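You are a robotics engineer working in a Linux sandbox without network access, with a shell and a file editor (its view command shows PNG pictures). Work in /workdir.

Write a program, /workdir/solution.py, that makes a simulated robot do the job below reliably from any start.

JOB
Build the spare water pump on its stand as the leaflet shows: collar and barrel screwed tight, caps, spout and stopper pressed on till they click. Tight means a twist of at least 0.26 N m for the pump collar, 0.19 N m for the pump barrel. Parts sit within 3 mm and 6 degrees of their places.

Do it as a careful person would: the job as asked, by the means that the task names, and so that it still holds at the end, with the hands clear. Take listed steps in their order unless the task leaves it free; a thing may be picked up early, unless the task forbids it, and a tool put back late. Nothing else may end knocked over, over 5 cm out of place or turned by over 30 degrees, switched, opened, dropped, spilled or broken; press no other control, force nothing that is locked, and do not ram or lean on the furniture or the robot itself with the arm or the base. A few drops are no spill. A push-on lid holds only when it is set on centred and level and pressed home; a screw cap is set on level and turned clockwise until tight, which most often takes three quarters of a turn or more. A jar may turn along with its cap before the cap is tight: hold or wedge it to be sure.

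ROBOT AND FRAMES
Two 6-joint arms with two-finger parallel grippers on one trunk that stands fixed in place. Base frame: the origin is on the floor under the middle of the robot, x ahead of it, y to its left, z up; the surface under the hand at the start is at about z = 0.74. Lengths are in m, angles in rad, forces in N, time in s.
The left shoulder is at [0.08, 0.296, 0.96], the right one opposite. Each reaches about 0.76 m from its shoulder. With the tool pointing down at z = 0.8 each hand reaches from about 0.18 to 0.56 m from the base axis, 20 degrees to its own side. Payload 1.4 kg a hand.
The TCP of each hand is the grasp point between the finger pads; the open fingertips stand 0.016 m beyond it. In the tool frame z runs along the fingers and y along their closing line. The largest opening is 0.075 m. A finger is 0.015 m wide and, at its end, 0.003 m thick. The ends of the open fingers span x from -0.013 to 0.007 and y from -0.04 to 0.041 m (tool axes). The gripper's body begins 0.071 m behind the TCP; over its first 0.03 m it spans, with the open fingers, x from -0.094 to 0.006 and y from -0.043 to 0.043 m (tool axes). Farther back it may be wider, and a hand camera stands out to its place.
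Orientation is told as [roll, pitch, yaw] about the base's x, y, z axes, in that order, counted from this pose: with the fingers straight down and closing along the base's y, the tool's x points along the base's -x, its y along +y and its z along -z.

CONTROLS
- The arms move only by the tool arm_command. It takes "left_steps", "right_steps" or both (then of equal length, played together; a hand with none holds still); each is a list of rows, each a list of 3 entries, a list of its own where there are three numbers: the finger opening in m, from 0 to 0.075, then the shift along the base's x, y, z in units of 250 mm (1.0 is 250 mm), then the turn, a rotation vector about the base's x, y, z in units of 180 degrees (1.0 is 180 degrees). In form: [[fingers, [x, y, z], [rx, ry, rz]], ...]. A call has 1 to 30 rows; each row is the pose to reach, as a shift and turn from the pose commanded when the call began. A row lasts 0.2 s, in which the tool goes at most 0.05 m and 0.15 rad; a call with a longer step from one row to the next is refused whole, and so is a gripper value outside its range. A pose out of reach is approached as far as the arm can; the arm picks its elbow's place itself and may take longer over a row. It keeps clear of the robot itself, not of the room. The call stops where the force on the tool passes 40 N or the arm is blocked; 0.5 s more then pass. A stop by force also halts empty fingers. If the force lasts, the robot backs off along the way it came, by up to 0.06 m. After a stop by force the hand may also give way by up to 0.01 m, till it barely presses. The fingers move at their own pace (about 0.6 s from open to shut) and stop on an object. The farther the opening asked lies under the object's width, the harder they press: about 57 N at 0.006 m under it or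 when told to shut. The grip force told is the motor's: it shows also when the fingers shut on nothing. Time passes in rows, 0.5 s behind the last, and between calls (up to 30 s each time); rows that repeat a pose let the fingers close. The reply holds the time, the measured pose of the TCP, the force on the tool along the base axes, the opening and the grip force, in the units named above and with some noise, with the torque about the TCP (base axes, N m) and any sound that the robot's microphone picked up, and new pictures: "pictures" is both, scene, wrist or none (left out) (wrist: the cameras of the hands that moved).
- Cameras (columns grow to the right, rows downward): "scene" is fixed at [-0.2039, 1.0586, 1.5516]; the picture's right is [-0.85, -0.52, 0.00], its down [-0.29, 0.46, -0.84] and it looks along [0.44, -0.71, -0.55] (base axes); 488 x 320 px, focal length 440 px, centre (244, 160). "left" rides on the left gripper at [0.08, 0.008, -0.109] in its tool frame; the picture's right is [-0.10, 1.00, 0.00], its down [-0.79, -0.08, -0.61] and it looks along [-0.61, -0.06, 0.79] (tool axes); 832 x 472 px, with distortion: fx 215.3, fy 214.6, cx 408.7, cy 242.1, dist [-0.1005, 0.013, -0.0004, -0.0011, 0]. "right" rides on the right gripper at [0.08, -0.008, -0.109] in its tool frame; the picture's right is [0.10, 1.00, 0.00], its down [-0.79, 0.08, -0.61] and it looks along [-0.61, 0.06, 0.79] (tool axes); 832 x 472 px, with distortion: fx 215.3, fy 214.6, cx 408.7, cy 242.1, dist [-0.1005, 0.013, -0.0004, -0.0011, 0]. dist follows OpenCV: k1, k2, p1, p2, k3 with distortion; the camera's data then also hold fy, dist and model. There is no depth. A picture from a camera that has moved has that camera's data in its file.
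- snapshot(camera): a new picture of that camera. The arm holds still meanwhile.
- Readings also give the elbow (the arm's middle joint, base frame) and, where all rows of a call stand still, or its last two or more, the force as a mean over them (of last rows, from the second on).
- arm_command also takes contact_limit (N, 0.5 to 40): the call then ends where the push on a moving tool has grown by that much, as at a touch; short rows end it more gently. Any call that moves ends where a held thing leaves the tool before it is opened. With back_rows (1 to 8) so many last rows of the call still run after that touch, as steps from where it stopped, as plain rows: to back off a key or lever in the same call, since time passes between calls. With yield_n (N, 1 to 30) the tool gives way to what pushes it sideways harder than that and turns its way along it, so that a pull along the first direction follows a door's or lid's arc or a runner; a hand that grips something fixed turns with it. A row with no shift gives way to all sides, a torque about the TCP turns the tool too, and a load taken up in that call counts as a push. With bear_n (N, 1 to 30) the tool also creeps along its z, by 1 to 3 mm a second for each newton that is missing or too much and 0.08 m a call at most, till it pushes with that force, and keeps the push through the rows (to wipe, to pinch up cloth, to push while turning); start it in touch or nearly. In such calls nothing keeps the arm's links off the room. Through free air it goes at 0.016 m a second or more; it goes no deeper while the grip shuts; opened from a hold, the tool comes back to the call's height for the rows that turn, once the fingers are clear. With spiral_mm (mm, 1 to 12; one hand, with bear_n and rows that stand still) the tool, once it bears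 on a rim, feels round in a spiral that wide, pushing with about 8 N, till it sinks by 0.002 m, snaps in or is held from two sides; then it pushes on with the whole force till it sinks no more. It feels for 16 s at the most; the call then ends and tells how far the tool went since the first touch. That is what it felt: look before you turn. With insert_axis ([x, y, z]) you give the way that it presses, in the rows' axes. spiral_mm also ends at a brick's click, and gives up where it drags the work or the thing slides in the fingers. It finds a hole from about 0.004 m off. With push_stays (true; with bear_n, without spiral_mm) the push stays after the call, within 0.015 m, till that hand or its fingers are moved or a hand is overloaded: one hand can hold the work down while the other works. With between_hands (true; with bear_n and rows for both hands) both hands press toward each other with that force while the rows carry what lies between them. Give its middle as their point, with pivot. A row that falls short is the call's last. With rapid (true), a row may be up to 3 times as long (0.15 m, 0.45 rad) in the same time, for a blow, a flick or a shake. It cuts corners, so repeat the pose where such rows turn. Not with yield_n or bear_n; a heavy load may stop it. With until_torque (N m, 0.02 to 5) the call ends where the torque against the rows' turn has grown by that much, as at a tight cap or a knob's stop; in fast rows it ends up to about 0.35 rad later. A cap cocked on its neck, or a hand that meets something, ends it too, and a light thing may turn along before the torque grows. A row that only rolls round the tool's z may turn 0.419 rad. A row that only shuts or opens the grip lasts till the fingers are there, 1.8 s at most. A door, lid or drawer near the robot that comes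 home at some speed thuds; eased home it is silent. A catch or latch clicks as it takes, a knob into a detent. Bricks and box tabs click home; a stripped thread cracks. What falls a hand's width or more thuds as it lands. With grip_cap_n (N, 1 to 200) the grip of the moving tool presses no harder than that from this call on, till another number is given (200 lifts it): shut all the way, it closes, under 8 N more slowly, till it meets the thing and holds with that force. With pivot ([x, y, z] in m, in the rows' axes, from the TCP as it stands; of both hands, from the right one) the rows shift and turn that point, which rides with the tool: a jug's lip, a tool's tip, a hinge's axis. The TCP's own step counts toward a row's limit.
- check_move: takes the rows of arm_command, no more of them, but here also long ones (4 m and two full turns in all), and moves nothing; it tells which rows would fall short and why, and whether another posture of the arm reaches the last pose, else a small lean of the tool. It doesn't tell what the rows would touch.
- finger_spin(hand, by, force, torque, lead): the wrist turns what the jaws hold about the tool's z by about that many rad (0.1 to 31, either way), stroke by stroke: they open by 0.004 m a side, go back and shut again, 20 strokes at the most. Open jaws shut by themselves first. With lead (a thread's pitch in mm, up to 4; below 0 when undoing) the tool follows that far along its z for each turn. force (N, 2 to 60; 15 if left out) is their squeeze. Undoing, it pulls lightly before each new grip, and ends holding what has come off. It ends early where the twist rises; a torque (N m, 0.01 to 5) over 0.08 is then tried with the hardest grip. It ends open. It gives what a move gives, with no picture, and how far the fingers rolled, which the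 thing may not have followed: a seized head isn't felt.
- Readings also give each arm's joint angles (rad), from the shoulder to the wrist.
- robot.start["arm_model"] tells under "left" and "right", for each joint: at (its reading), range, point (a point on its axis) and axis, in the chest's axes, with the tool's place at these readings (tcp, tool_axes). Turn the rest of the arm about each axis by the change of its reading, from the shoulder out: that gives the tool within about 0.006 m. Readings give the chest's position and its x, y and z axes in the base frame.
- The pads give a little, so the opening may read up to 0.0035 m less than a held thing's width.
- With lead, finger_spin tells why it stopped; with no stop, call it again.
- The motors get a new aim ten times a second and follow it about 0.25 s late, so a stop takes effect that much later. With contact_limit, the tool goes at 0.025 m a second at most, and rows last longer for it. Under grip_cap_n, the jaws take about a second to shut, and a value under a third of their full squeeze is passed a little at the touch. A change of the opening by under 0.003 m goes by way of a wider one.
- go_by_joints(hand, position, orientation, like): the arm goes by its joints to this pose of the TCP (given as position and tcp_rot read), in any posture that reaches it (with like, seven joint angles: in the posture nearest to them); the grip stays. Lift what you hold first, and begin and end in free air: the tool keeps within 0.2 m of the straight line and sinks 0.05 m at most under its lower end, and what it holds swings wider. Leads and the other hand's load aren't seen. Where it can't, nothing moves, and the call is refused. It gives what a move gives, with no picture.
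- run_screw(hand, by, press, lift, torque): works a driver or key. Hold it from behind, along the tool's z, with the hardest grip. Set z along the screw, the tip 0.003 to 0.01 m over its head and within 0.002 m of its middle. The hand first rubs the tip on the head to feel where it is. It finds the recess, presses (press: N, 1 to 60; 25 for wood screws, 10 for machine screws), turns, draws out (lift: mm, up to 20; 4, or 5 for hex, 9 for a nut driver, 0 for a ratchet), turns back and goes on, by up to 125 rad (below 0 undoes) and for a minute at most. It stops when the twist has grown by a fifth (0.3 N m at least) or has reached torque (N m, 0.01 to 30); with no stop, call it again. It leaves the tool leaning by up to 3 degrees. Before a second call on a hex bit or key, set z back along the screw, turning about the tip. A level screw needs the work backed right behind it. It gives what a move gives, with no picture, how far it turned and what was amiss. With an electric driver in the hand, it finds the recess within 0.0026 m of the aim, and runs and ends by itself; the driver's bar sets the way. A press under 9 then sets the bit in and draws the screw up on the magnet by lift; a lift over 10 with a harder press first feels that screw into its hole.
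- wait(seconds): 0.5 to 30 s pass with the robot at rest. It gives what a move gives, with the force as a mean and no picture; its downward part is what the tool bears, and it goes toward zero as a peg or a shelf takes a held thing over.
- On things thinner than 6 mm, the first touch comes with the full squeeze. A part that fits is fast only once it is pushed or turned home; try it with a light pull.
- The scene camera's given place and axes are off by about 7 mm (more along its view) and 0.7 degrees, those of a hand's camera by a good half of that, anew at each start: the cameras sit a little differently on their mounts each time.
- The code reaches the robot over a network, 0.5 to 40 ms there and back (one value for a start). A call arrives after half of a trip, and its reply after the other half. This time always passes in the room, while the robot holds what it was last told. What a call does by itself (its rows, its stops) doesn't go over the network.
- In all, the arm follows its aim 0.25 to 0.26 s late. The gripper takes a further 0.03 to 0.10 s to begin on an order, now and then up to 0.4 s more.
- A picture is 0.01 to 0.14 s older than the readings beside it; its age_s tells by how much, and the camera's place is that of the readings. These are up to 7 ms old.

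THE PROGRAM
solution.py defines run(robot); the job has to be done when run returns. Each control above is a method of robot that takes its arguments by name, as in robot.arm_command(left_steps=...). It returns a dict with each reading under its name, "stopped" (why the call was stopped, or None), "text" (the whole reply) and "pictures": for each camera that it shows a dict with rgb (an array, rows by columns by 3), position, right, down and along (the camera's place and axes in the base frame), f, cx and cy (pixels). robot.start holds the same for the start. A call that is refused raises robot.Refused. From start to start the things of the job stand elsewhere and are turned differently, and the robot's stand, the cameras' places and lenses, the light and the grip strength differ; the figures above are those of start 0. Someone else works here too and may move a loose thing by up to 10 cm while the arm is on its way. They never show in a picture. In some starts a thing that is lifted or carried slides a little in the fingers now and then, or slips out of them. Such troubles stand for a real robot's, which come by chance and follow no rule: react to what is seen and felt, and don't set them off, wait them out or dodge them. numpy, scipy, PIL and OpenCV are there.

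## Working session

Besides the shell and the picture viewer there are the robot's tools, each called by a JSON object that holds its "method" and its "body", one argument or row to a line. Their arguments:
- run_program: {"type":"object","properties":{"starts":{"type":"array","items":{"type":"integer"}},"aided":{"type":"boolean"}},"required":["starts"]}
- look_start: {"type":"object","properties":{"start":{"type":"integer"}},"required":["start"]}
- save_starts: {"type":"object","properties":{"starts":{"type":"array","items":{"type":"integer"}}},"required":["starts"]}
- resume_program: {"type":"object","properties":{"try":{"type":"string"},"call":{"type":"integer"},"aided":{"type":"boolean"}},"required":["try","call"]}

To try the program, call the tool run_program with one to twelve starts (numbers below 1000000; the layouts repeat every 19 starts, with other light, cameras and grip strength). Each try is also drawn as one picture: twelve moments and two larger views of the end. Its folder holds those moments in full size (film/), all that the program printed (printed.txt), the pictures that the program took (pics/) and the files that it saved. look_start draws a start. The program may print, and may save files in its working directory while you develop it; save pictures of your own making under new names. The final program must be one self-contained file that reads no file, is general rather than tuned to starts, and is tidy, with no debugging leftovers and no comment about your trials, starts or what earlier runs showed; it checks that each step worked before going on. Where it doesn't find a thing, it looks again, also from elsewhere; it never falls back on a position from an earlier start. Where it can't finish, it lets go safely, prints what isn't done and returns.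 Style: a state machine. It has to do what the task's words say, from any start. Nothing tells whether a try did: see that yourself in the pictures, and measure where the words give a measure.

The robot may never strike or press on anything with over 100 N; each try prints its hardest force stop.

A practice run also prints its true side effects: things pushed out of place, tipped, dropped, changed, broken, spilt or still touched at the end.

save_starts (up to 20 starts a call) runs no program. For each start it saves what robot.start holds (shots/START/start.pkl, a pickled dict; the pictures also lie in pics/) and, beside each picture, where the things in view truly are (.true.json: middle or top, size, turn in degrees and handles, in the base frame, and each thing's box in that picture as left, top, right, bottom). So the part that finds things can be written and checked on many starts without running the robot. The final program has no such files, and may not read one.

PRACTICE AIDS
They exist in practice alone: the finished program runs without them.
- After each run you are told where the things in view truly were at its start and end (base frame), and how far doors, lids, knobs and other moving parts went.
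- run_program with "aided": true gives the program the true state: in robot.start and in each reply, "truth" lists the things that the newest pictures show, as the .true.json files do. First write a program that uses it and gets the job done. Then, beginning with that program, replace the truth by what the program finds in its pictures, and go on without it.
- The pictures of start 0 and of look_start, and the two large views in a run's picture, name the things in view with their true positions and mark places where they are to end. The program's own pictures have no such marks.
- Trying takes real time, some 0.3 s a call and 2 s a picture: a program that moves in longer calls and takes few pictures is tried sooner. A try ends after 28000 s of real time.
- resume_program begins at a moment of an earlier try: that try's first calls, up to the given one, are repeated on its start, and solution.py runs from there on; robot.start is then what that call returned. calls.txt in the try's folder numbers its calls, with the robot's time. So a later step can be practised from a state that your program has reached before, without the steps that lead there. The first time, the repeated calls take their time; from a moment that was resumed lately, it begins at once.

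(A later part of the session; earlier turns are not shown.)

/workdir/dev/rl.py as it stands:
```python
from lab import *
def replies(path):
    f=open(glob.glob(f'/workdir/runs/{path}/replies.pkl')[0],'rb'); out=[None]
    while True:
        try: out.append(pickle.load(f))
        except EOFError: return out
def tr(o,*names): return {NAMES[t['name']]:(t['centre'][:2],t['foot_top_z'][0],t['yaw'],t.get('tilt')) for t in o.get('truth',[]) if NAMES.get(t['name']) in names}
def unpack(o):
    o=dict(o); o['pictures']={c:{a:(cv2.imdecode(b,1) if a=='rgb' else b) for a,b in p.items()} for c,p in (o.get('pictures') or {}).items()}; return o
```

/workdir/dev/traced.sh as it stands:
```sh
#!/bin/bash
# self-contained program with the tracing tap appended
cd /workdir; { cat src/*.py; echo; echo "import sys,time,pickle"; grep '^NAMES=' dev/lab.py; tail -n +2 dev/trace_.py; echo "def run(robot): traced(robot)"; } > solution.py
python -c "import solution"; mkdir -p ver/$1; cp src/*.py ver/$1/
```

```bash
sleep 480; tail -n +6 /tmp/dryA.txt; tail -n +6 /tmp/dryB.txt
```

```text
10 seal:L-15/18(0.7) >0.5 o26/82 colla:L0/18(0.1) >1.7 o32/94 stopp:R-15/18(1.3) v tube:L12/18(0.2) >0.6 o26/107 pin:L12/18(0.6) >0.3 o27/107 valve:R12/18(0.2) >0.0 o27/96 sprin:L12/18(0.1) >0.0 o26/107 bello:R12/18(0.1) >0.0 o27/81 plung:R12/18(0.2) >0.0 o27/81 barre:R12/18(0.1) >0.1 o27/96 push :R-15/8(2.2) >0.2 o27/78 spout:L12/18(0.7) >0.0 o27/77 stopp:R52/18(1.0) >0.4 o27/113 The pump is built. | strokes [6, 6] calls 302 rows 3758 pics 114 t 101
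12 bello:L0/18(0.1) v SLIDE170 stand:R24/18(0.4) seal:L0/18(0.1) >0.1 o33/81 colla:L12/18(0.2) >1.0 o27/95 tube:L24/18(0.4) >0.5 o32/95 pin:L0/18(0.1) >0.1 o33/97 valve:R12/18(0.1) >0.0 o27/107 sprin:L12/18(0.1) >0.0 o27/110 bello:L12/18(0.2) >0.0 o27/110 plung:R12/18(0.2) >0.0 o27/92 barre:R12/18(0.1) >0.0 o27/92 push :R12/18(0.2) >0.0 o27/92 spout:R12/18(0.6) >0.1 o26/91 stopp:R0/18(0.1) >1.6 o26/61 The pump is built. | strokes [6, 6] calls 310 rows 3788 pics 116 t 80
14 barre:R24/18(0.4) v SLIDE170 stand:R36/18(0.6) seal:R0/18(0.2) >0.0 o27/94 colla:L36/18(0.8) >1.0 o27/93 tube:L36/18(0.6) >0.5 o26/108 pin:L52/18(0.9) >0.3 o22/93 valve:L36/18(0.6) >0.0 o27/93 sprin:L36/18(0.6) >0.0 o27/93 bello:R12/18(0.1) >0.0 o27/93 plung:R12/18(0.1) >0.0 o27/93 barre:L36/18(0.6) >0.0 o27/93 push :R24/18(0.8) >0.0 o27/107 spout:R12/18(0.6) >0.1 o27/77 stopp:R0/18(0.1) >1.6 o33/62 The pump is built. | strokes [6, 6] calls 308 rows 3669 pics 116 t 65
16 seal:L0/18(0.1) >0.1 o32/88 colla:L12/18(0.2) >1.5 o32/116 tube:L24/18(0.4) >0.5 o32/101 pin:L0/18(0.8) >0.2 o32/73 valve:L12/18(0.1) >0.0 o26/102 sprin:L12/18(0.1) >0.0 o26/117 bello:L12/18(0.1) >0.0 o26/117 plung:R24/18(0.4) >0.0 o26/101 barre:R24/18(0.4) >0.0 o26/101 push :L12/18(0.2) >0.1 o26/87 spout:R36/18(0.6) >0.2 o27/100 stopp:R0/18(0.1) >2.1 o33/71 The pump is built. | strokes [6, 6] calls 286 rows 3466 pics 110 t 81
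18 seal:L0/18(0.1) >0.0 o26/94 colla:L12/18(0.3) >1.9 o26/123 tube:L12/18(0.1) >0.6 o26/108 pin:L0/18(0.1) >0.1 o32/79 valve:L12/18(0.1) >0.0 o26/93 sprin:L12/18(0.2) >0.0 o26/93 bello:R65/18(2.3) v bello:R65/18(1.2) >0.0 o21/94 plung:R24/18(0.4) >0.0 o27/110 barre:R36/18(0.6) >0.0 o26/94 push :L-15/18(0.7) >0.2 o26/53 spout:R12/18(0.6) >0.1 o27/125 stopp:L44/18(0.8) >0.2 o26/107 The pump is built. | strokes [6, 6] calls 296 rows 3654 pics 114 t 103
5 seal:L0/18(0.1) >0.0 o27/96 colla:L0/18(0.1) >1.9 o27/111 bello:L50/18(2.7) v tube:L12/18(0.1) >0.6 o27/95 pin:L0/18(0.1) >0.0 o27/81 valve:L0/18(0.1) >0.0 o27/81 sprin:L12/18(0.1) >0.0 o27/95 bello:R80/12(2.1) >0.0 o22/92 plung:L12/18(0.1) >0.0 o27/95 barre:L12/18(0.1) >0.0 o27/95 push :L12/18(0.2) >0.0 o27/80 spout:L12/18(0.7) >0.1 o26/109 stopp:R44/18(0.8) >0.1 o27/107 The pump is built. | strokes [6, 6] calls 293 rows 3583 pics 114 t 70
9 SLIDE39 stand:L12/18(0.1) seal:L0/18(1.0) >0.0 o27/95 colla:L0/18(0.1) >1.5 o27/110 tube:L36/18(0.6) >0.5 o33/93 pin:L0/18(0.2) >0.0 o27/95 valve:L0/18(0.2) >0.1 o27/125 sprin:L12/18(0.3) >0.0 o27/94 bello:L36/18(0.6) >0.0 o27/93 plung:R52/18(1.0) >0.0 o22/108 barre:L36/18(0.6) >0.0 o27/93 push :L12/18(0.2) >0.0 o27/94 spout:L36/18(0.7) >0.1 o27/92 stopp:L0/18(0.3) >1.7 o33/128 The pump is built. | strokes [6, 6] calls 291 rows 3541 pics 112 t 69
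11 seal:L-15/18(0.9) >0.4 o27/78 colla:L-15/18(0.7) >2.1 o27/63 tube:L12/18(0.1) >0.6 o27/102 pin:L0/18(0.1) >0.0 o27/88 valve:L12/18(0.1) >0.0 o27/87 sprin:L0/18(0.1) >0.1 o26/73 bello:R24/18(0.4) >0.0 o27/130 plung:L12/18(0.1) >0.0 o27/102 barre:L12/18(0.2) >0.0 o27/102 push :R36/18(1.4) >0.0 o27/114 spout:R12/18(0.6) >0.1 o26/115 stopp:L52/18(0.9) >0.1 o21/102 The pump is built. | strokes [6, 6] calls 282 rows 3436 pics 110 t 85
13 SLIDE36 stand:L0/18(0.1) seal:L0/18(0.2) >0.0 o26/108 colla:L0/18(0.1) >3.5 o33/123 tube:L12/18(0.1) >0.6 o26/107 pin:L0/18(0.1) >0.0 o27/78 valve:L0/18(0.2) >0.0 o26/78 sprin:L0/18(0.1) >0.1 o26/63 bello:L0/18(0.2) >0.1 o26/63 plung:R24/18(0.4) >0.0 o26/110 barre:L52/12(2.2) >0.0 o21/106 push :R24/18(0.8) >0.0 o26/95 spout:R12/18(0.6) >0.0 o27/80 stopp:R0/18(0.1) v stopp:L-15/18(0.7) >0.4 o26/90 The pump is built. | strokes [6, 6] calls 310 rows 3718 pics 116 t 98
15 bello:L0/18(0.1) v SLIDE120 stand:L12/18(0.1) seal:L0/18(0.3) >0.0 o26/119 colla:L44/18(0.8) >1.4 o21/117 tube:L12/18(0.1) >0.6 o27/118 pin:L0/18(0.3) >0.0 o26/89 valve:L12/18(0.1) >0.0 o27/103 sprin:L12/18(0.1) >0.0 o27/103 bello:L12/18(0.2) >0.0 o27/103 plung:R24/18(0.4) >0.0 o26/114 barre:R24/18(0.4) >0.0 o26/114 push :L12/18(0.2) >0.0 o27/88 spout:L36/18(0.7) >0.0 o27/102 stopp:R52/18(1.2) >0.3 o21/99 The pump is built. | strokes [6, 6] calls 304 rows 3666 pics 116 t 79
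17 SLIDE132 stand:R24/18(0.4) seal:L0/18(0.1) >0.2 o33/88 colla:L12/18(0.2) >1.4 o27/120 tube:L24/18(0.4) >0.5 o33/89 pin:L0/18(0.1) >0.3 o27/73 valve:L12/18(0.1) >0.0 o26/75 sprin:R12/18(0.1) >0.0 o26/98 bello:R12/18(0.6) >0.0 o26/98 plung:R12/18(0.1) >0.0 o26/98 barre:R36/18(0.6) >0.0 o26/97 push :R12/18(0.3) >0.0 o26/98 spout:R12/18(0.6) >0.1 o26/82 stopp:R0/18(0.2) >1.8 o26/68 The pump is built. | strokes [6, 6] calls 302 rows 3693 pics 112 t 67
```

```bash
cd /workdir; dev/traced.sh 036; cat dev/fin.py | head -40; cat dev/trace_.py | head -70
```

```text
from rl import *
Z={'seal':.831,'collar':.826,'tube':.776,'pin':.85,'valve cap':.85,'spring':.846,'bellows':.846,'barrel':.846,'plunger':.879,'push cap':.909,'spout':.847,'stopper':.851}
for run in sorted(glob.glob(f'/workdir/runs/{sys.argv[1]}_*')):
    R=replies(run.split('/')[-1]); last={}; stand=None
    for k,r in enumerate(R[1:],1):
        T={NAMES.get(t['name']):t for t in r[2].get('truth',[]) or []}
        stand=T.get('stand',stand)
        for n,t in T.items():
            if n in Z: last[n]=(k,t,stand)
    s=run[-7:]
    for n,(k,t,st) in last.items():
        dz=round(1000*(t['foot_top_z'][0]-Z[n])); off=np.linalg.norm(np.subtract(t['centre'],st['centre'])[:2])*1000
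        if dz or t.get('tilt',0)>1 or (off>1.5 and n not in('collar','spout','stopper')): s+=' [%s@%d dz%d off%.1f t%s]'%(n,k,dz,off,t.get('tilt'))
    snd=[(k,w) for k,r in enumerate(R[1:],1) for w in re.findall(r'snap|pop|thud|crack',str(r[2].get('heard','')))]
    print(s,' '.join('%s%d'%(w[:2],k) for k,w in snd))
from lab import *
import traceback,resource
G=Job.__init__.__globals__
def pitch(h): return round(float(np.degrees(np.arcsin(np.clip(-h[2,0],-1,1)))))
def mm(v): return '('+','.join('%.1f'%(x*1000) for x in v)+')'
def pack(o): return {k:(v if k!='pictures' else {c:{a:(cv2.imencode('.png',b)[1] if a=='rgb' else b) for a,b in p.items()} for c,p in (v or {}).items()}) for k,v in o.items()}
class Tap2:
    def __init__(s,robot): s.r=robot; s.start=robot.start; s.Refused=robot.Refused; s.n=0; s.f=open('tap.txt','w'); s.truth={}; s.log=[]; s.pic=0; s.k=open('replies.pkl','wb'); pickle.dump(pack(robot.start),open('start.pkl','wb'))
    def __getattr__(s,name):
        def f(**kw):
            o=getattr(s.r,name)(**kw); s.n+=1
            for t in o.get('truth',[]) or []: s.truth[NAMES.get(t['name'],t['name'])]=t
            pickle.dump((name,kw,{k:(v if k!='pictures' else {c:{a:(cv2.imencode('.png',b)[1] if a=='rgb' else b) for a,b in p.items()} for c,p in (v or {}).items()}) for k,v in o.items()}),s.k); s.k.flush()
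            k=' '.join('%s=%s'%(a[:5],len(b) if a.endswith('steps') else b) for a,b in kw.items())
            side='right' if 'right_steps' in kw or kw.get('hand')=='right' else 'left'
            keep=[l for l in o['text'].split('\n') if l and not l.startswith(('left_','right_','chest','time_s')) and 'joints allow' not in l and 'taken' not in l]
            s.f.write('%d %s %s | %s\n'%(s.n,k,' '.join(str(o.get(side+x)).replace(' ','') for x in('_position','_contact_force','_wrist_torque','_finger_gap')) if side+'_position' in o else '',' / '.join(keep)[:300])); s.f.flush()
            return o
        return f
    def mark(s,*a): s.f.write('## '+' '.join(map(str,a))+'\n'); s.f.flush()
def traced(robot,quiet=True):
    tap=Tap2(robot); job=Job(tap); cell=job.cell; brief=[]
    def wrapd(obj,name,f,after=None):
        g=getattr(obj,name)
        def h(*a,**k):
            if f: f(*a,**k)
            r=g(*a,**k)
            if after: after(r,*a,**k)
            return r
        setattr(obj,name,h)
    for st in 'survey search unblock arrange slide pick set_down fit screw check recover give_up finish'.split():
        wrapd(job,st,lambda st=st,**k: tap.mark('STATE',st,job.todo[0].name if job.todo else ''))
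    def took(st): s='%s:%s%d'%(st.site.part.name[:5],st.arm.side[0].upper(),pitch(st.hold)); brief.append(s); tap.mark('take',s,'open %.0f cost %.1f'%(1000*(st.opening-STEPS[st.site.part.name].width),st.cost))
    wrapd(job,'take',took)
    def rel(p):
        if p.name=='stand' or not cell.stand.known: return ''
        D=inverse(cell.seat(p))@p.pose(); s=''
        if np.hypot(*D[:2,3])<0.03: s=' seat%s t%.1f'%(mm(cell.seat(p)[:3,:3]@D[:3,3]),tilt(D)/DEG)
        if p.parent in [a.tool for a in cell.arms]: s+=' inhand%s p%.1f'%(mm(carry(p.local,STEPS[p.name].grip*UP)),np.degrees(np.arcsin(-p.local[0,2])))
        return s
    def seen(r,arm,focus=(),view=None):
        tap.mark('see',arm.side[0],' '.join('%s %.2f'%(b.name[:5],x) for b,x in r.items()),rel(focus[-1]) if focus else '')
    wrapd(cell,'see',None,seen)
    for a in cell.arms:
        for nm in('glide','rock'): wrapd(a,nm,None,lambda r,*x,a=a,nm=nm,**k: tap.mark(nm,rel(a.held)) if a.held else None)
        wrapd(a,'settle',None,lambda r,g,*x,a=a,**k: tap.mark('settle',mm((a.pose()-g)[:3,3]),'lag',mm(a.lag[:3])))
    wrapd(job,'line_up',lambda *a: brief.append('u'))
    for a in cell.arms: wrapd(a,'rock',lambda *x: brief.append('r'))
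    wrapd(job,'screw',lambda: brief.append('s')); wrapd(job,'slide',lambda: brief.append('SLIDE')); wrapd(job,'search',lambda: brief.append('SEARCH'))
    def pr(*a):
        s=' '.join(map(str,a)); tap.mark('PRINT',s)
        if sys.exc_info()[0] not in (None,Setback): brief.append(traceback.format_exc()[-500:])
        if 'in place' not in s: brief.append('<%d %s>'%(tap.n,s[:110]))
    G['print']=pr
    try: job.run()
    except Exception: brief.append(traceback.format_exc()[-600:])
    del G['print']
    out=''
    for b in brief: out+=b if len(b)==1 else ' '+b+(' ' if b[0]!='<' else '')
    print(out.replace('  ',' '),'calls',tap.n,'cpu %.0f mem %d'%(time.process_time(),resource.getrusage(0).ru_maxrss/1000))
```

{"method": "run_program", "body": {
  "starts": [56,66,67,69,70,73,74,75,76,78,80,82],
  "aided": true
}}

```text
start 56: the program ran to its end; ended at 1410 s after 551 calls; force stops 0; side effects: none; picture: runs/036_start56/film.png
truly, at the start (base frame, m): pump stand middle [0.381, 0.039, 0.794], turned -89.0 degrees; neck seal middle [0.29, 0.301, 0.754], turned -123.0 degrees; dip tube middle [0.323, 0.417, 0.791], turned 83.0 degrees; valve pin middle [0.263, 0.235, 0.758], turned -168.0 degrees; coil spring middle [0.253, 0.119, 0.766], turned -57.0 degrees; pump bellows middle [0.51, -0.396, 0.76], turned -143.0 degrees; pump plunger middle [0.343, -0.295, 0.769], turned -98.0 degrees; pump collar middle [0.439, 0.32, 0.766], turned 149.0 degrees; valve cap middle [0.368, -0.078, 0.76], turned 36.0 degrees; pump barrel middle [0.519, -0.232, 0.77], turned -31.0 degrees; push cap middle [0.232, 0.021, 0.758], turned 98.0 degrees; pump spout middle [0.3, -0.202, 0.784], turned -89.0 degrees; vent stopper middle [0.267,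 -0.297, 0.761], turned -24.0 degrees; pump board middle [0.331, 0.038, 0.759], turned -89.0 degrees; white lead middle [0.444, -0.54, 0.743]; pump leaflet middle [0.618, 0.052, 0.873], turned -92.0 degrees
truly, at the end (base frame, m): pump stand middle [0.38, 0.039, 0.794], turned -90.0 degrees; pump plunger middle [0.381, 0.039, 0.899], turned -55.0 degrees; pump collar middle [0.38, 0.037, 0.843], turned -9.0 degrees; pump barrel middle [0.38, 0.039, 0.871], turned -10.0 degrees; push cap middle [0.381, 0.039, 0.918], turned -3.0 degrees; pump spout middle [0.368, -0.034, 0.879], turned -9.0 degrees; vent stopper middle [0.386, 0.076, 0.863], turned -51.0 degrees; white lead middle [0.444, -0.54, 0.743]; white plug middle [0.535, -0.504, 0.747], turned -90.0 degrees; white plug middle [0.535, -0.576, 0.747], turned -90.0 degrees; red plug middle [0.54, -0.694, 0.747], turned -90.0 degrees
 seal:L0 u colla:L12 usss <106 Setback: something is in the way of the left hand.>s <112 Setback: the collar stands otherwise than it seemed.>ssss tube:L12 u pin:L0 u valve:R12 u sprin:L12 u bello:R65 bello:L52 <316 The bellows has slid in the fingers.>ur plung:R24 u barre:R24 <370 Setback: the barrel stands otherwise than it seemed.> barre:R36 ussssss push :L-15 u spout:R12 u stopp:L44 u <551 The pump is built.> calls 551 cpu 167 mem 202

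start 66: the program ran to its end; ended at 1615 s after 648 calls; force stops 0; side effects: none; picture: runs/036_start66/film.png
truly, at the start (base frame, m): pump stand middle [0.488, 0.2, 0.794], turned -90.0 degrees; neck seal middle [0.509, 0.585, 0.754], turned 75.0 degrees; dip tube middle [0.592, 0.503, 0.791], turned 90.0 degrees; valve pin middle [0.57, 0.288, 0.758], turned -54.0 degrees; coil spring middle [0.362, 0.265, 0.766], turned 141.0 degrees; pump bellows middle [0.42, -0.19, 0.769], turned 55.0 degrees; pump plunger middle [0.657, -0.142, 0.76], turned -160.0 degrees; pump collar middle [0.367, 0.578, 0.766], turned -44.0 degrees; valve cap middle [0.523, 0.31, 0.76], turned -17.0 degrees; pump barrel middle [0.485, -0.096, 0.774], turned -16.0 degrees; push cap middle [0.365, 0.085, 0.758], turned -124.0 degrees; pump spout middle [0.404, -0.04, 0.784], turned -90.0 degrees; vent stopper middle [0.481, -0.001, 0.761], turned 112.0 degrees; white lead middle [0.544, -0.39, 0.743]; white plug middle [0.635, -0.426, 0.747], turned -90.0 degrees; pump board middle [0.438, 0.2, 0.759], turned -90.0 degrees
truly, at the end (base frame, m): pump stand middle [0.48, 0.201, 0.794], turned -93.0 degrees; pump collar middle [0.48, 0.199, 0.843], turned -27.0 degrees; pump barrel middle [0.48, 0.201, 0.871], turned 19.0 degrees; push cap middle [0.481, 0.201, 0.918], turned -107.0 degrees; pump spout middle [0.446, 0.134, 0.879], turned -28.0 degrees; white lead middle [0.544, -0.39, 0.743]; pump board middle [0.438, 0.2, 0.759], turned -90.0 degrees; white plug middle [0.635, -0.426, 0.747], turned -90.0 degrees
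 SLIDE stand:L12 seal:L0 u colla:L0 ussssss tube:L36 u pin:L0 u valve:L12 u sprin:L12 u bello:L36 urrrr <311 Setback: the bellows doesn't go in.>urrrr plung:R52 u barre:L36 ussssss push :L12 u spout:R44 urrrrr <560 Setback: the spout doesn't go in.>urrrr <580 Setback: the spout doesn't go in.>urrrrr stopp:L0 u <648 The pump is built.> calls 648 cpu 119 mem 202

start 67: the program ran to its end; ended at 1543 s after 591 calls; force stops 0; side effects: none; picture: runs/036_start67/film.png
truly, at the start (base frame, m): pump stand middle [0.353, 0.015, 0.794], turned -102.0 degrees; neck seal middle [0.224, 0.355, 0.754], turned 175.0 degrees; dip tube middle [0.228, 0.421, 0.791], turned 0.0 degrees; valve pin middle [0.392, 0.468, 0.758], turned 151.0 degrees; coil spring middle [0.347, 0.575, 0.762], turned 38.0 degrees; pump bellows middle [0.449, -0.107, 0.769], turned -95.0 degrees; pump plunger middle [0.271, -0.244, 0.769], turned -161.0 degrees; pump collar middle [0.307, 0.294, 0.766], turned -154.0 degrees; valve cap middle [0.255, 0.181, 0.76], turned 153.0 degrees; pump barrel middle [0.495, -0.225, 0.774], turned 171.0 degrees; push cap middle [0.236, -0.012, 0.758], turned -94.0 degrees; pump spout middle [0.304, -0.09, 0.784], turned -90.0 degrees; vent stopper middle [0.216, 0.05, 0.761], turned 13.0 degrees; pump board middle [0.338, 0.15, 0.759], turned -90.0 degrees; pump leaflet middle [0.649, 0.25, 0.873], turned -85.0 degrees; white lead middle [0.444, -0.44, 0.743]
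truly, at the end (base frame, m): pump stand middle [0.351, 0.015, 0.794], turned -103.0 degrees; pump plunger middle [0.351, 0.016, 0.899], turned 168.0 degrees; pump collar middle [0.351, 0.017, 0.843], turned -154.0 degrees; pump barrel middle [0.351, 0.015, 0.871], turned -147.0 degrees; push cap middle [0.351, 0.016, 0.918], turned 127.0 degrees; pump spout middle [0.319, 0.082, 0.879], turned -154.0 degrees; vent stopper middle [0.368, -0.019, 0.863], turned 85.0 degrees; white lead middle [0.444, -0.44, 0.743]; white plug middle [0.535, -0.476, 0.747], turned -90.0 degrees; white plug middle [0.535, -0.404, 0.747], turned -90.0 degrees; red plug middle [0.54, -0.594, 0.747], turned -90.0 degrees; pump board middle [0.338, 0.15, 0.759], turned -90.0 degrees
 seal:L-15 ur colla:L0 ussssss stopp:R-15 tube:L12 <160 The spring was not at its place.>u SEARCH pin:L12 u valve:R12 u SEARCH sprin:L12 u bello:R12 ur plung:R12 u barre:R12 ussssss push :R-15 u spout:L12 u stopp:R44 u <591 The pump is built.> calls 591 cpu 205 mem 219

start 69: the program ran to its end; ended at 1464 s after 587 calls; force stops 0; side effects: none; picture: runs/036_start69/film.png
truly, at the start (base frame, m): pump stand middle [0.526, -0.077, 0.794], turned -1.0 degrees; neck seal middle [0.461, 0.302, 0.754], turned 84.0 degrees; dip tube middle [0.565, 0.399, 0.791], turned 28.0 degrees; valve pin middle [0.459, 0.388, 0.758], turned -138.0 degrees; coil spring middle [0.352, 0.221, 0.766], turned 164.0 degrees; pump bellows middle [0.358, -0.005, 0.769], turned -167.0 degrees; pump plunger middle [0.414, -0.186, 0.769], turned -81.0 degrees; pump collar middle [0.383, 0.402, 0.766], turned -103.0 degrees; valve cap middle [0.321, 0.116, 0.76], turned 93.0 degrees; pump barrel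 middle [0.522, -0.287, 0.774], turned -26.0 degrees; push cap middle [0.492, -0.419, 0.755], turned 147.0 degrees; pump spout middle [0.403, -0.24, 0.784], turned -90.0 degrees; vent stopper middle [0.311, -0.178, 0.761], turned -138.0 degrees; pump board middle [0.438, 0.0, 0.759], turned -90.0 degrees
truly, at the end (base frame, m): pump stand middle [0.383, -0.044, 0.794], turned -10.0 degrees; pump plunger middle [0.384, -0.044, 0.899], turned -102.0 degrees; pump collar middle [0.382, -0.043, 0.843], turned -122.0 degrees; pump barrel middle [0.383, -0.044, 0.871], turned 18.0 degrees; push cap middle [0.384, -0.044, 0.918], turned -105.0 degrees; pump spout middle [0.32, -0.005, 0.879], turned -122.0 degrees; vent stopper middle [0.415, -0.064, 0.863], turned 163.0 degrees; white lead middle [0.544, -0.59, 0.743]; white plug middle [0.635, -0.554, 0.747], turned -90.0 degrees
 bello:L0 SLIDE stand:R24 seal:L0 ur colla:L12 ussssss tube:L24 u pin:L12 u valve:R12 u sprin:L12 ur bello:L12 ur plung:R12 u barre:R12 ussssss push :R12 u spout:R12 u <535 The stand has shifted.>r stopp:R0 ur <587 The pump is built.> calls 587 cpu 135 mem 237

start 70: the program ran to its end; ended at 1404 s after 554 calls; force stops 0; side effects: none; picture: runs/036_start70/film.png
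truly, at the start (base frame, m): pump stand middle [0.433, 0.08, 0.794], turned 77.0 degrees; neck seal middle [0.289, 0.064, 0.754], turned 8.0 degrees; dip tube middle [0.353, 0.36, 0.791], turned 119.0 degrees; valve pin middle [0.397, 0.478, 0.749], turned 64.0 degrees; coil spring middle [0.244, 0.184, 0.766], turned 29.0 degrees; pump bellows middle [0.247, -0.102, 0.769], turned -91.0 degrees; pump plunger middle [0.465, -0.15, 0.769], turned -95.0 degrees; pump collar middle [0.485, 0.434, 0.766], turned 20.0 degrees; valve cap middle [0.263, 0.283, 0.76], turned -84.0 degrees; pump barrel middle [0.209, -0.196, 0.774], turned -122.0 degrees; push cap middle [0.556, -0.202, 0.749], turned -59.0 degrees; pump spout middle [0.304, -0.19, 0.784], turned -90.0 degrees; vent stopper middle [0.33, -0.349, 0.761], turned 36.0 degrees; pump board middle [0.338, 0.05, 0.759], turned -90.0 degrees; pump leaflet middle [0.64, 0.088, 0.873], turned -87.0 degrees
truly, at the end (base frame, m): pump stand middle [0.433, 0.08, 0.794], turned 76.0 degrees; pump plunger middle [0.433, 0.08, 0.899], turned -81.0 degrees; pump collar middle [0.432, 0.078, 0.843], turned -22.0 degrees; pump barrel middle [0.433, 0.08, 0.871], turned -10.0 degrees; push cap middle [0.433, 0.08, 0.918], turned -48.0 degrees; pump spout middle [0.405, 0.011, 0.879], turned -22.0 degrees; vent stopper middle [0.447, 0.115, 0.863], turned -20.0 degrees; white lead middle [0.444, -0.54, 0.743]; white plug middle [0.535, -0.504, 0.747], turned -90.0 degrees; white plug middle [0.535, -0.576, 0.747], turned -90.0 degrees; red plug middle [0.54, -0.694, 0.747], turned -90.0 degrees
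 seal:L0 u colla:L0 ussssss tube:L12 u pin:L0 u valve:L12 ur sprin:L0 ur bello:L0 u plung:L36 u barre:L52 ussssss push :R36 u spout:R24 u stopp:R0 stopp:L44 ur <554 The pump is built.> calls 554 cpu 174 mem 201

start 73: the program ran to its end; ended at 1345 s after 543 calls; force stops 0; side effects: none; picture: runs/036_start73/film.png
truly, at the start (base frame, m): pump stand middle [0.369, -0.027, 0.794], turned 38.0 degrees; neck seal middle [0.318, 0.221, 0.754], turned -134.0 degrees; dip tube middle [0.339, 0.294, 0.791], turned -90.0 degrees; valve pin middle [0.531, 0.062, 0.758], turned -173.0 degrees; coil spring middle [0.403, 0.318, 0.766], turned -17.0 degrees; pump bellows middle [0.503, 0.194, 0.769], turned 80.0 degrees; pump plunger middle [0.549, -0.113, 0.769], turned -114.0 degrees; pump collar middle [0.531, 0.34, 0.766], turned 7.0 degrees; valve cap middle [0.328, 0.352, 0.76], turned 137.0 degrees; pump barrel middle [0.514, -0.352, 0.771], turned -95.0 degrees; push cap middle [0.367, 0.129, 0.758], turned 143.0 degrees; pump spout middle [0.405, -0.171, 0.784], turned -89.0 degrees; vent stopper middle [0.362, -0.334, 0.761], turned 126.0 degrees; pump board middle [0.435, 0.069, 0.759], turned -89.0 degrees
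truly, at the end (base frame, m): pump stand middle [0.368, -0.028, 0.794], turned 37.0 degrees; pump plunger middle [0.368, -0.028, 0.899], turned -88.0 degrees; pump collar middle [0.367, -0.027, 0.843], turned -121.0 degrees; pump barrel middle [0.368, -0.028, 0.871], turned -22.0 degrees; push cap middle [0.368, -0.028, 0.918], turned 126.0 degrees; pump spout middle [0.304, 0.01, 0.879], turned -120.0 degrees; vent stopper middle [0.401, -0.047, 0.863], turned 108.0 degrees; white lead middle [0.544, -0.54, 0.743]; white plug middle [0.635, -0.504, 0.747], turned -90.0 degrees
 seal:L0 u colla:L12 ussssss tube:L24 u pin:L0 ur valve:L12 <204 The valve cap was not at its place; found it again.> <204 Setback: the valve cap has moved.> valve:L12 <207 The valve cap was not at its place; found it again.> <207 Setback: the valve cap has moved.> valve:L12 u sprin:L12 u bello:L12 ur <304 Setback: the bellows doesn't sit right.> bello:R12 ur plung:R24 ur barre:R24 ussssss push :L12 u spout:R36 u stopp:R0 u <543 The pump is built.> calls 543 cpu 139 mem 228

start 74: the program ran to its end; ended at 1399 s after 559 calls; force stops 0; side effects: none; picture: runs/036_start74/film.png
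truly, at the start (base frame, m): pump stand middle [0.481, 0.004, 0.794], turned -102.0 degrees; neck seal middle [0.434, 0.439, 0.754], turned -152.0 degrees; dip tube middle [0.391, 0.175, 0.791], turned 117.0 degrees; valve pin middle [0.301, 0.383, 0.758], turned 106.0 degrees; coil spring middle [0.301, 0.09, 0.766], turned 50.0 degrees; pump bellows middle [0.278, -0.047, 0.769], turned 119.0 degrees; pump plunger middle [0.46, -0.351, 0.769], turned -106.0 degrees; pump collar middle [0.504, 0.276, 0.766], turned -24.0 degrees; valve cap middle [0.411, 0.372, 0.76], turned -62.0 degrees; pump barrel middle [0.545, -0.354, 0.77], turned 65.0 degrees; push cap middle [0.255, -0.215, 0.758], turned 8.0 degrees; pump spout middle [0.35, -0.19, 0.784], turned -91.0 degrees; vent stopper middle [0.26, -0.171, 0.761], turned 96.0 degrees; pump board middle [0.388, 0.05, 0.759], turned -91.0 degrees; white lead middle [0.494, -0.54, 0.743]
truly, at the end (base frame, m): pump stand middle [0.385, -0.064, 0.794], turned -103.0 degrees; pump plunger middle [0.385, -0.063, 0.899], turned -63.0 degrees; pump collar middle [0.384, -0.062, 0.843], turned -142.0 degrees; pump barrel middle [0.385, -0.064, 0.871], turned 119.0 degrees; push cap middle [0.385, -0.063, 0.918], turned -41.0 degrees; pump spout middle [0.339, -0.005, 0.879], turned -142.0 degrees; vent stopper middle [0.408, -0.094, 0.863], turned -61.0 degrees; white lead middle [0.494, -0.54, 0.743]; white plug middle [0.585, -0.504, 0.747], turned -90.0 degrees; white plug middle [0.585, -0.576, 0.747], turned -90.0 degrees
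 SLIDE stand:R24 seal:L0 u colla:L12 ussssss tube:L24 u pin:L12 u valve:L12 u sprin:R12 u bello:R12 urr plung:R12 u barre:R36 ussssss push :R12 u spout:L44 ur stopp:R0 urr <559 The pump is built.> calls 559 cpu 127 mem 209

start 75: the program ran to its end; ended at 1476 s after 571 calls; force stops 0; side effects: none; picture: runs/036_start75/film.png
truly, at the start (base frame, m): pump stand middle [0.381, 0.039, 0.794], turned -89.0 degrees; neck seal middle [0.29, 0.301, 0.754], turned -123.0 degrees; dip tube middle [0.323, 0.417, 0.791], turned 83.0 degrees; valve pin middle [0.263, 0.235, 0.758], turned -168.0 degrees; coil spring middle [0.253, 0.119, 0.766], turned -57.0 degrees; pump bellows middle [0.51, -0.396, 0.76], turned -143.0 degrees; pump plunger middle [0.343, -0.295, 0.769], turned -98.0 degrees; pump collar middle [0.439, 0.32, 0.766], turned 149.0 degrees; valve cap middle [0.368, -0.078, 0.76], turned 36.0 degrees; pump barrel middle [0.519, -0.232, 0.77], turned -31.0 degrees; push cap middle [0.232, 0.021, 0.758], turned 98.0 degrees; pump spout middle [0.3, -0.202, 0.784], turned -89.0 degrees; vent stopper middle [0.267, -0.297, 0.761], turned -24.0 degrees; white lead middle [0.444, -0.54, 0.743]; pump board middle [0.331, 0.038, 0.759], turned -89.0 degrees; white plug middle [0.535, -0.504, 0.747], turned -90.0 degrees
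truly, at the end (base frame, m): pump stand middle [0.376, 0.035, 0.794], turned -93.0 degrees; pump plunger middle [0.377, 0.036, 0.899], turned -71.0 degrees; pump collar middle [0.376, 0.034, 0.843], turned -12.0 degrees; pump barrel middle [0.376, 0.035, 0.871], turned -27.0 degrees; push cap middle [0.377, 0.036, 0.918], turned -5.0 degrees; pump spout middle [0.36, -0.037, 0.879], turned -13.0 degrees; vent stopper middle [0.384, 0.073, 0.863], turned -38.0 degrees; white lead middle [0.444, -0.54, 0.743]; white plug middle [0.535, -0.504, 0.747], turned -90.0 degrees; white plug middle [0.535, -0.576, 0.747], turned -90.0 degrees; red plug middle [0.54, -0.694, 0.747], turned -90.0 degrees
 seal:L0 u colla:L12 ussssss tube:L12 u pin:L0 u valve:L12 u sprin:L12 u bello:R65 bello:R65 urrrr <308 Setback: the bellows doesn't go in.>urrrr <328 Setback: the bellows doesn't go in.>urr plung:R24 u barre:R36 ussssss push :L-15 u spout:R12 u stopp:L44 u <571 The pump is built.> calls 571 cpu 149 mem 202

start 76: the program ran to its end; ended at 1254 s after 509 calls; force stops 0; side effects: none; picture: runs/036_start76/film.png
truly, at the start (base frame, m): pump stand middle [0.428, 0.158, 0.794], turned -179.0 degrees; neck seal middle [0.293, 0.393, 0.754], turned 64.0 degrees; dip tube middle [0.223, 0.268, 0.791], turned 111.0 degrees; valve pin middle [0.248, 0.33, 0.758], turned 155.0 degrees; coil spring middle [0.269, 0.205, 0.766], turned -142.0 degrees; pump bellows middle [0.275, 0.085, 0.769], turned -76.0 degrees; pump plunger middle [0.336, 0.032, 0.769], turned 179.0 degrees; pump collar middle [0.475, 0.396, 0.766], turned -108.0 degrees; valve cap middle [0.292, 0.143, 0.76], turned 155.0 degrees; pump barrel middle [0.403, -0.029, 0.774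], turned -94.0 degrees; push cap middle [0.324, -0.077, 0.758], turned -34.0 degrees; pump spout middle [0.308, -0.141, 0.784], turned -90.0 degrees; vent stopper middle [0.217, 0.069, 0.761], turned 55.0 degrees; pump board middle [0.342, 0.099, 0.759], turned -90.0 degrees; pump leaflet middle [0.665, 0.138, 0.873], turned -90.0 degrees
truly, at the end (base frame, m): pump stand middle [0.422, 0.152, 0.794], turned 176.0 degrees; pump collar middle [0.422, 0.15, 0.843], turned -28.0 degrees; pump barrel middle [0.422, 0.152, 0.871], turned -75.0 degrees; push cap middle [0.423, 0.152, 0.918], turned -106.0 degrees; pump spout middle [0.387, 0.087, 0.879], turned -29.0 degrees; vent stopper middle [0.44, 0.185, 0.863], turned 128.0 degrees; white lead middle [0.444, -0.49, 0.743]; white plug middle [0.535, -0.454, 0.747], turned -90.0 degrees; white plug middle [0.535, -0.526, 0.747], turned -90.0 degrees; red plug middle [0.54, -0.644, 0.747], turned -90.0 degrees
 seal:L0 u colla:L0 ussssss tube:L12 u pin:L0 u valve:L12 u sprin:L12 u bello:L12 ur plung:L12 u barre:L12 ussssss push :L12 <425 The push cap has slid in the fingers.>u spout:R36 urr stopp:L-15 u <509 The pump is built.> calls 509 cpu 125 mem 202

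start 78: the program ran to its end; ended at 1444 s after 569 calls; force stops 0; side effects: none; picture: runs/036_start78/film.png
truly, at the start (base frame, m): pump stand middle [0.348, 0.017, 0.794], turned -21.0 degrees; neck seal middle [0.195, -0.007, 0.754], turned -174.0 degrees; dip tube middle [0.405, 0.309, 0.791], turned 26.0 degrees; valve pin middle [0.329, 0.41, 0.758], turned -82.0 degrees; coil spring middle [0.236, 0.422, 0.766], turned -148.0 degrees; pump bellows middle [0.621, -0.131, 0.76], turned 168.0 degrees; pump plunger middle [0.398, -0.166, 0.769], turned 46.0 degrees; pump collar middle [0.232, 0.16, 0.766], turned -103.0 degrees; valve cap middle [0.365, 0.24, 0.76], turned -122.0 degrees; pump barrel middle [0.23, -0.279, 0.774], turned -158.0 degrees; push cap middle [0.252, 0.24, 0.758], turned 5.0 degrees; pump spout middle [0.292, -0.155, 0.784], turned -91.0 degrees; vent stopper middle [0.471, -0.252, 0.761], turned 60.0 degrees; pump board middle [0.33, 0.084, 0.759], turned -91.0 degrees; white lead middle [0.444, -0.49, 0.743]; white plug middle [0.535, -0.454, 0.747], turned -90.0 degrees
truly, at the end (base frame, m): pump stand middle [0.347, 0.016, 0.794], turned -23.0 degrees; pump plunger middle [0.347, 0.015, 0.899], turned 72.0 degrees; pump collar middle [0.348, 0.014, 0.843], turned 29.0 degrees; pump barrel middle [0.347, 0.016, 0.871], turned 140.0 degrees; push cap middle [0.347, 0.016, 0.918], turned -144.0 degrees; pump spout middle [0.383, -0.049, 0.879], turned 29.0 degrees; vent stopper middle [0.329, 0.049, 0.863], turned 56.0 degrees; white lead middle [0.444, -0.49, 0.743]; white plug middle [0.535, -0.454, 0.747], turned -90.0 degrees; white plug middle [0.535, -0.526, 0.747], turned -90.0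 degrees; red plug middle [0.54, -0.644, 0.747], turned -90.0 degrees; loudspeaker middle [0.663, -0.45, 0.816], turned -90.0 degrees
 SEARCH seal:L-15 u colla:R-15 ussssss tube:L12 u pin:L0 u valve:L12 u sprin:L0 u bello:R36 urrrr <305 Setback: the bellows doesn't go in.>ur plung:R12 u barre:R-15 ussssss push :L-15 <467 The push cap was not at its place; found it again.> <467 Setback: the push cap has moved.> push :L-15 u spout:R12 u stopp:L52 u <569 The pump is built.> calls 569 cpu 167 mem 209

start 80: the program ran to its end; ended at 1348 s after 541 calls; force stops 0; side effects: none; picture: runs/036_start80/film.png
truly, at the start (base frame, m): pump stand middle [0.401, 0.003, 0.794], turned -134.0 degrees; neck seal middle [0.468, 0.351, 0.754], turned 167.0 degrees; dip tube middle [0.243, 0.243, 0.791], turned -157.0 degrees; valve pin middle [0.491, 0.217, 0.758], turned 84.0 degrees; coil spring middle [0.516, 0.264, 0.762], turned 122.0 degrees; pump bellows middle [0.339, -0.406, 0.769], turned 25.0 degrees; pump plunger middle [0.464, -0.423, 0.766], turned 65.0 degrees; pump collar middle [0.224, 0.061, 0.766], turned 88.0 degrees; valve cap middle [0.297, 0.361, 0.76], turned -43.0 degrees; pump barrel middle [0.366, -0.162, 0.774], turned -174.0 degrees; push cap middle [0.466, -0.257, 0.758], turned 54.0 degrees; pump spout middle [0.303, -0.24, 0.784], turned -90.0 degrees; vent stopper middle [0.198, -0.187, 0.761], turned -24.0 degrees; pump board middle [0.338, 0.0, 0.759], turned -90.0 degrees; pump leaflet middle [0.64, -0.097, 0.873], turned -87.0 degrees; white lead middle [0.444, -0.59, 0.743]
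truly, at the end (base frame, m): pump stand middle [0.378, 0.0, 0.794], turned -138.0 degrees; pump plunger middle [0.379, 0.0, 0.899], turned 130.0 degrees; pump collar middle [0.377, -0.001, 0.843], turned -42.0 degrees; pump barrel middle [0.378, 0.0, 0.871], turned -154.0 degrees; push cap middle [0.379, 0.0, 0.918], turned 104.0 degrees; pump spout middle [0.329, -0.056, 0.879], turned -42.0 degrees; vent stopper middle [0.404, 0.028, 0.863], turned 23.0 degrees; white lead middle [0.444, -0.59, 0.743]; white plug middle [0.535, -0.554, 0.747], turned -90.0 degrees; white plug middle [0.535, -0.626, 0.747], turned -90.0 degrees
 SLIDE stand:R12 seal:L0 ur colla:L-15 ussssss tube:L12 u pin:L0 u valve:L12 <219 The valve cap was not at its place; found it again.> <219 Setback: the valve cap has moved.> valve:L12 <222 The valve cap was not at its place; found it again.> <222 Setback: the valve cap has moved.> valve:L-15 u sprin:L24 u bello:R12 ur plung:R12 u barre:R24 ussssss push :R12 u spout:R12 u stopp:R-15 stopp:L52 u <541 The pump is built.> calls 541 cpu 149 mem 202

start 82: the program ran to its end; ended at 1355 s after 529 calls; force stops 0; side effects: none; picture: runs/036_start82/film.png
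truly, at the start (base frame, m): pump stand middle [0.424, 0.084, 0.794], turned -162.0 degrees; neck seal middle [0.254, 0.483, 0.754], turned -113.0 degrees; dip tube middle [0.199, 0.345, 0.791], turned 72.0 degrees; valve pin middle [0.25, 0.1, 0.758], turned 18.0 degrees; coil spring middle [0.555, 0.356, 0.757], turned 159.0 degrees; pump bellows middle [0.425, -0.081, 0.769], turned 111.0 degrees; pump plunger middle [0.245, 0.011, 0.769], turned -104.0 degrees; pump collar middle [0.414, 0.521, 0.764], turned -72.0 degrees; valve cap middle [0.391, 0.433, 0.76], turned -16.0 degrees; pump barrel middle [0.208, -0.191, 0.774], turned -24.0 degrees; push cap middle [0.266, 0.167, 0.758], turned 40.0 degrees; pump spout middle [0.304, -0.14, 0.784], turned -90.0 degrees; vent stopper middle [0.474, -0.212, 0.761], turned -144.0 degrees; pump board middle [0.338, 0.1, 0.759], turned -90.0 degrees; pump leaflet middle [0.641, 0.083, 0.873], turned -93.0 degrees
truly, at the end (base frame, m): pump stand middle [0.423, 0.083, 0.794], turned -162.0 degrees; pump plunger middle [0.424, 0.084, 0.899], turned -50.0 degrees; pump collar middle [0.424, 0.085, 0.843], turned 175.0 degrees; pump barrel middle [0.423, 0.083, 0.871], turned 167.0 degrees; push cap middle [0.424, 0.084, 0.918], turned 80.0 degrees; pump spout middle [0.43, 0.157, 0.879], turned 174.0 degrees; vent stopper middle [0.42, 0.045, 0.863], turned -80.0 degrees; white lead middle [0.444, -0.49, 0.743]; white plug middle [0.535, -0.454, 0.747], turned -90.0 degrees; white plug middle [0.535, -0.526, 0.747], turned -90.0 degrees; red plug middle [0.54, -0.644, 0.747], turned -90.0 degrees; loudspeaker middle [0.663, -0.45, 0.816], turned -90.0 degrees
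 seal:L0 u colla:L0 ussssss tube:L0 u pin:L0 u valve:L12 <202 The valve cap was not at its place; found it again.> <202 Setback: the valve cap has moved.> valve:L12 <205 The valve cap was not at its place; found it again.> <205 Setback: the valve cap has moved.> valve:L12 urr sprin:L0 ur bello:L24 urrr plung:L12 u barre:L-15 ussssss push :L12 u spout:L24 u stopp:R44 u <529 The pump is built.> calls 529 cpu 150 mem 214
```

```bash
cd /workdir/dev; python fin.py 036; cat tp.sh; (python dump.py 036_start66 036_start75 036_start78 036_start73 > /tmp/dump.txt 2>&1 &)
```

```text
start56 sn253 sn484 sn514 sn545
start66 [stopper@627 dz9 off37.2 t4] sn249 sn516 sn602 sn642
start67 sn278 sn523 sn557 sn585
start69 sn283 sn515 sn552 sn581
start70 sn239 sn465 sn502 sn547
start73 sn235 sn483 sn510 sn537
start74 sn262 sn488 sn520 sn553
start75 sn226 sn501 sn531 sn565
start76 sn231 sn439 sn471 sn503
start78 sn246 sn494 sn533 sn563
start80 sn249 sn452 sn486 sn535
start82 sn233 sn458 sn487 sn523
#!/bin/bash
# tp.sh run from to : marks and calls of tap.txt, short
awk -v a=$2 -v b=$3 '/^[0-9]/{n=$1} n>=a&&n<=b' /workdir/runs/$1/tap.txt | sed -e 's/ | $//' -e 's/stops so far: [0-9]*//' -e 's/; the commanded pose is now the measured one//' -e 's/\] \[[-0-9.,]*\] \(0\.0[0-9]*\)/] \1/' | grep -v "camer=" | cut -c1-${4:-170}
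```

```bash
cd /workdir/dev; ./tp.sh 036_start66 278 335 170 | grep -v "^[0-9]* *$" | cut -c1-190
```

```text
278 left_=9 [0.477,0.1973,0.8868] [-1.5,0.8,1.4] 0.032
## glide  seat(-0.5,-0.8,0.3) t0.6 inhand(-1.0,0.1,10.9) p10.3
279 left_=1 [0.4771,0.1972,0.8876] [3.4,-1.2,0.5] 0.032
280 left_=3 [0.4771,0.1974,0.8874] [-0.6,-0.2,-1.2] 0.0509
281 left_=11 [0.4776,0.1977,0.9298] [-1.1,1.1,-1.3] 0.0509
## STATE check spring
## see l finge 0.84 colla 0.83 holde 0.37 stand 0.28 valve 0.53 sprin 0.56 spout 0.74  seat(-0.2,-0.6,0.2) t0.6
## see r finge 0.74 colla 0.64 stand 0.47 sprin 0.25  seat(-0.1,-0.6,0.2) t0.6
## PRINT The spring is in place.
284 left_=13 [0.2952,0.4638,1.0233] [3.2,0.5,1.3] 0.0509
285 right=22 [0.2969,-0.4606,1.0192] [0.9,0.2,0.2] 0.0306
## STATE pick bellows
## take bello:L36 open 18 cost 0.6
286 left_=27 [0.4105,-0.1956,0.8426] [-1.2,2.3,0.1] 0.0578
## see l finge 0.73 barre 0.88 plung 0.77 bello 0.82 
288 left_=13 [0.4113,-0.191,0.8306] [-3.6,3.6,-0.6] 0.0578
## settle (-0.5,1.7,-2.3) lag (1.1,-0.0,5.3)
289 left_=18 [0.4129,-0.1945,0.8031] [0.9,-3.8,-0.3] 0.0578
290 left_=13 [0.4112,-0.1924,0.7937] [-1.4,3.0,-0.2] 0.0578
291 left_=13 [0.4119,-0.1938,0.7955] [0.0,0.1,-0.2] 0.0578
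## settle (0.2,-0.1,-0.5) lag (0.8,0.5,2.0)
292 left_=3 grip_=30 [0.4119,-0.1938,0.7956] [0.0,0.7,-0.9] 0.0388
293 left_=9 [0.4112,-0.1919,0.8229] [-2.3,4.7,-1.5] 0.0388
## see l finge 0.74 barre 0.88 plung 0.76 bello 0.56  inhand(-0.8,-0.1,9.3) p36.2
## STATE fit bellows
295 left_=18 [0.4739,0.1984,0.938] [4.1,-2.1,1.1] 0.0388
## see l finge 0.91 holde 0.19 stand 0.45 colla 0.76 bello 0.45 sprin 0.52 spout 0.70  seat(-2.7,-1.7,50.5) t1.2 inhand(-0.4,0.0,9.7) p35.9
297 right=20 [0.5149,0.0314,0.9446] [-3.4,-2.5,-0.3] 0.0306
## see r finge 0.93 stand 0.47 colla 0.70 bello 0.39 sprin 0.32  seat(-2.9,-1.3,50.8) t1.3 inhand(0.1,0.0,8.8) p36.0
299 left_=15 [0.475,0.1994,0.9245] [-2.6,0.4,-0.8] 0.0388
300 left_=13 [0.4757,0.1998,0.9229] [0.1,-0.9,-0.1] 0.0388
## settle (-0.0,-0.1,-1.2) lag (1.2,0.9,2.5)
## see r finge 0.93 stand 0.47 colla 0.70 bello 0.47 sprin 0.35  seat(-0.1,-0.1,36.2) t0.3 inhand(0.1,0.0,8.9) p36.1
## see l finge 0.92 holde 0.05 stand 0.40 colla 0.74 bello 0.44 sprin 0.46 spout 0.61  seat(-1.0,-0.3,35.7) t0.3 inhand(0.2,0.1,8.7) p36.1
303 left_=13 [0.4761,0.2001,0.9228] [1.3,0.5,-0.1] 0.0388
304 left_=13 [0.4751,0.1998,0.924] [-3.4,1.2,-0.4] 0.0388
305 left_=13 [0.4752,0.2005,0.9244] [2.2,-0.9,0.5] 0.0388
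## settle (-0.4,0.4,0.3) lag (1.3,1.0,3.0)
306 left_=9 [0.4783,0.2,0.9223] [-1.8,0.5,0.1] 0.0388
## glide  seat(3.6,-0.2,35.6) t1.2 inhand(0.2,0.1,8.7) p36.1
307 left_=9 [0.4795,0.2002,0.9223] [-2.3,0.8,1.5] 0.0388
## glide  seat(5.1,-0.1,35.7) t1.8 inhand(0.2,0.1,8.7) p36.1
308 left_=29 [0.4789,0.1992,0.9223] [-4.3,0.7,-0.5] 0.0388
## rock  seat(4.4,-1.0,35.7) t1.6 inhand(0.2,0.1,8.7) p36.1
309 left_=29 [0.4795,0.1996,0.9224] [-2.6,1.0,-1.5] 0.0388
## rock  seat(4.9,-0.5,35.8) t1.5 inhand(0.2,0.1,8.7) p36.1
310 left_=29 [0.4797,0.1982,0.9223] [-2.1,1.4,-0.6] 0.0388
## rock  seat(5.0,-2.0,35.7) t1.4 inhand(0.2,0.1,8.7) p36.1
311 left_=29 [0.4795,0.1973,0.9229] [1.7,-0.9,0.2] 0.0388
## rock  seat(5.0,-2.9,36.3) t1.6 inhand(0.2,0.1,8.7) p36.1
## PRINT Setback: the bellows doesn't go in.
## STATE recover bellows
312 left_=2 [0.4793,0.1971,0.923] [-3.9,0.6,-2.6] 0.0388
313 left_=5 [0.4793,0.1974,0.9337] [-4.1,-0.5,-2.2] 0.0388
## STATE fit bellows
314 right=21 [0.2954,-0.4639,1.0175] [1.5,-0.3,0.3] 0.0306
315 left_=2 [0.4757,0.1985,0.9393] [-1.0,0.2,-1.7] 0.0388
## see l finge 0.90 holde 0.17 stand 0.42 colla 0.72 bello 0.38 sprin 0.49 spout 0.70  seat(-1.2,-2.2,52.2) t0.7 inhand(0.3,0.0,8.7) p36.4
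317 right=19 [0.3036,0.0707,0.924] [-1.2,-3.7,-1.8] 0.0306
## see r finge 0.81 holde 0.23 spout 0.77 stand 0.57 colla 0.61 bello 0.49 push  0.70  seat(0.8,-2.4,52.5) t0.7 inhand(0.1,0.0,9.3) p35.9
319 left_=15 [0.4752,0.2001,0.9265] [-0.9,0.8,-0.6] 0.0388
320 left_=13 [0.4749,0.2015,0.9228] [1.7,-0.6,-0.7] 0.0388
## settle (-0.3,1.4,-1.7) lag (1.4,0.6,3.0)
## see r finge 0.82 holde 0.18 spout 0.76 stand 0.61 colla 0.60 bello 0.47 push  0.68  seat(-0.5,1.5,35.8) t0.4 inhand(0.1,0.0,9.2) p36.1
## see l finge 0.89 holde 0.14 stand 0.43 colla 0.72 bello 0.47 sprin 0.46 spout 0.61  seat(-1.7,1.6,35.5) t0.7 inhand(0.2,0.0,9.1) p36.4
323 left_=13 [0.4757,0.2004,0.9239] [-0.8,1.3,-0.3] 0.0388
324 left_=13 [0.4744,0.2006,0.9247] [0.0,-0.8,0.3] 0.0388
325 left_=13 [0.4746,0.1998,0.9249] [-0.6,1.0,0.4] 0.0388
## settle (-0.5,-0.1,0.4) lag (1.6,0.3,3.1)
## see r finge 0.82 holde 0.17 spout 0.77 stand 0.59 colla 0.56 bello 0.46 push  0.69  seat(-0.7,0.1,37.7) t0.3 inhand(0.2,0.0,9.0) p36.4
## see l finge 0.91 holde 0.10 stand 0.44 colla 0.75 bello 0.44 sprin 0.47 spout 0.60  seat(-1.0,0.4,37.2) t0.3 inhand(0.1,-0.0,9.2) p36.4
328 left_=13 [0.4756,0.199,0.9257] [0.6,0.1,-0.3] 0.0388
329 left_=13 [0.475,0.2002,0.9241] [0.3,-0.3,-0.6] 0.0388
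330 left_=13 [0.475,0.1997,0.9243] [0.0,-0.1,0.2] 0.0388
## settle (0.1,0.3,-0.3) lag (1.2,0.1,3.1)
331 left_=9 [0.4773,0.1986,0.9223] [-2.1,-0.2,1.5] 0.0388
## glide  seat(3.3,-0.8,35.2) t1.3 inhand(0.1,-0.0,9.2) p36.4
332 left_=9 [0.4791,0.1983,0.9224] [-1.5,0.3,2.1] 0.0388
## glide  seat(5.3,-1.2,35.3) t1.7 inhand(0.1,-0.0,9.2) p36.4
333 left_=29 [0.4778,0.198,0.9225] [-1.6,-0.1,-1.0] 0.0388
## rock  seat(3.8,-1.5,35.4) t1.4 inhand(0.1,-0.0,9.2) p36.4
334 left_=29 [0.4765,0.1987,0.9214] [-0.1,-0.7,0.7] 0.0388
## rock  seat(2.1,-0.5,34.3) t0.8 inhand(0.1,-0.0,9.2) p36.4
335 left_=29 [0.474,0.1986,0.9156] [-1.8,0.2,-1.8] 0.0388
## rock  seat(-0.9,-0.6,28.5) t0.2 inhand(0.1,-0.0,9.2) p36.4
```

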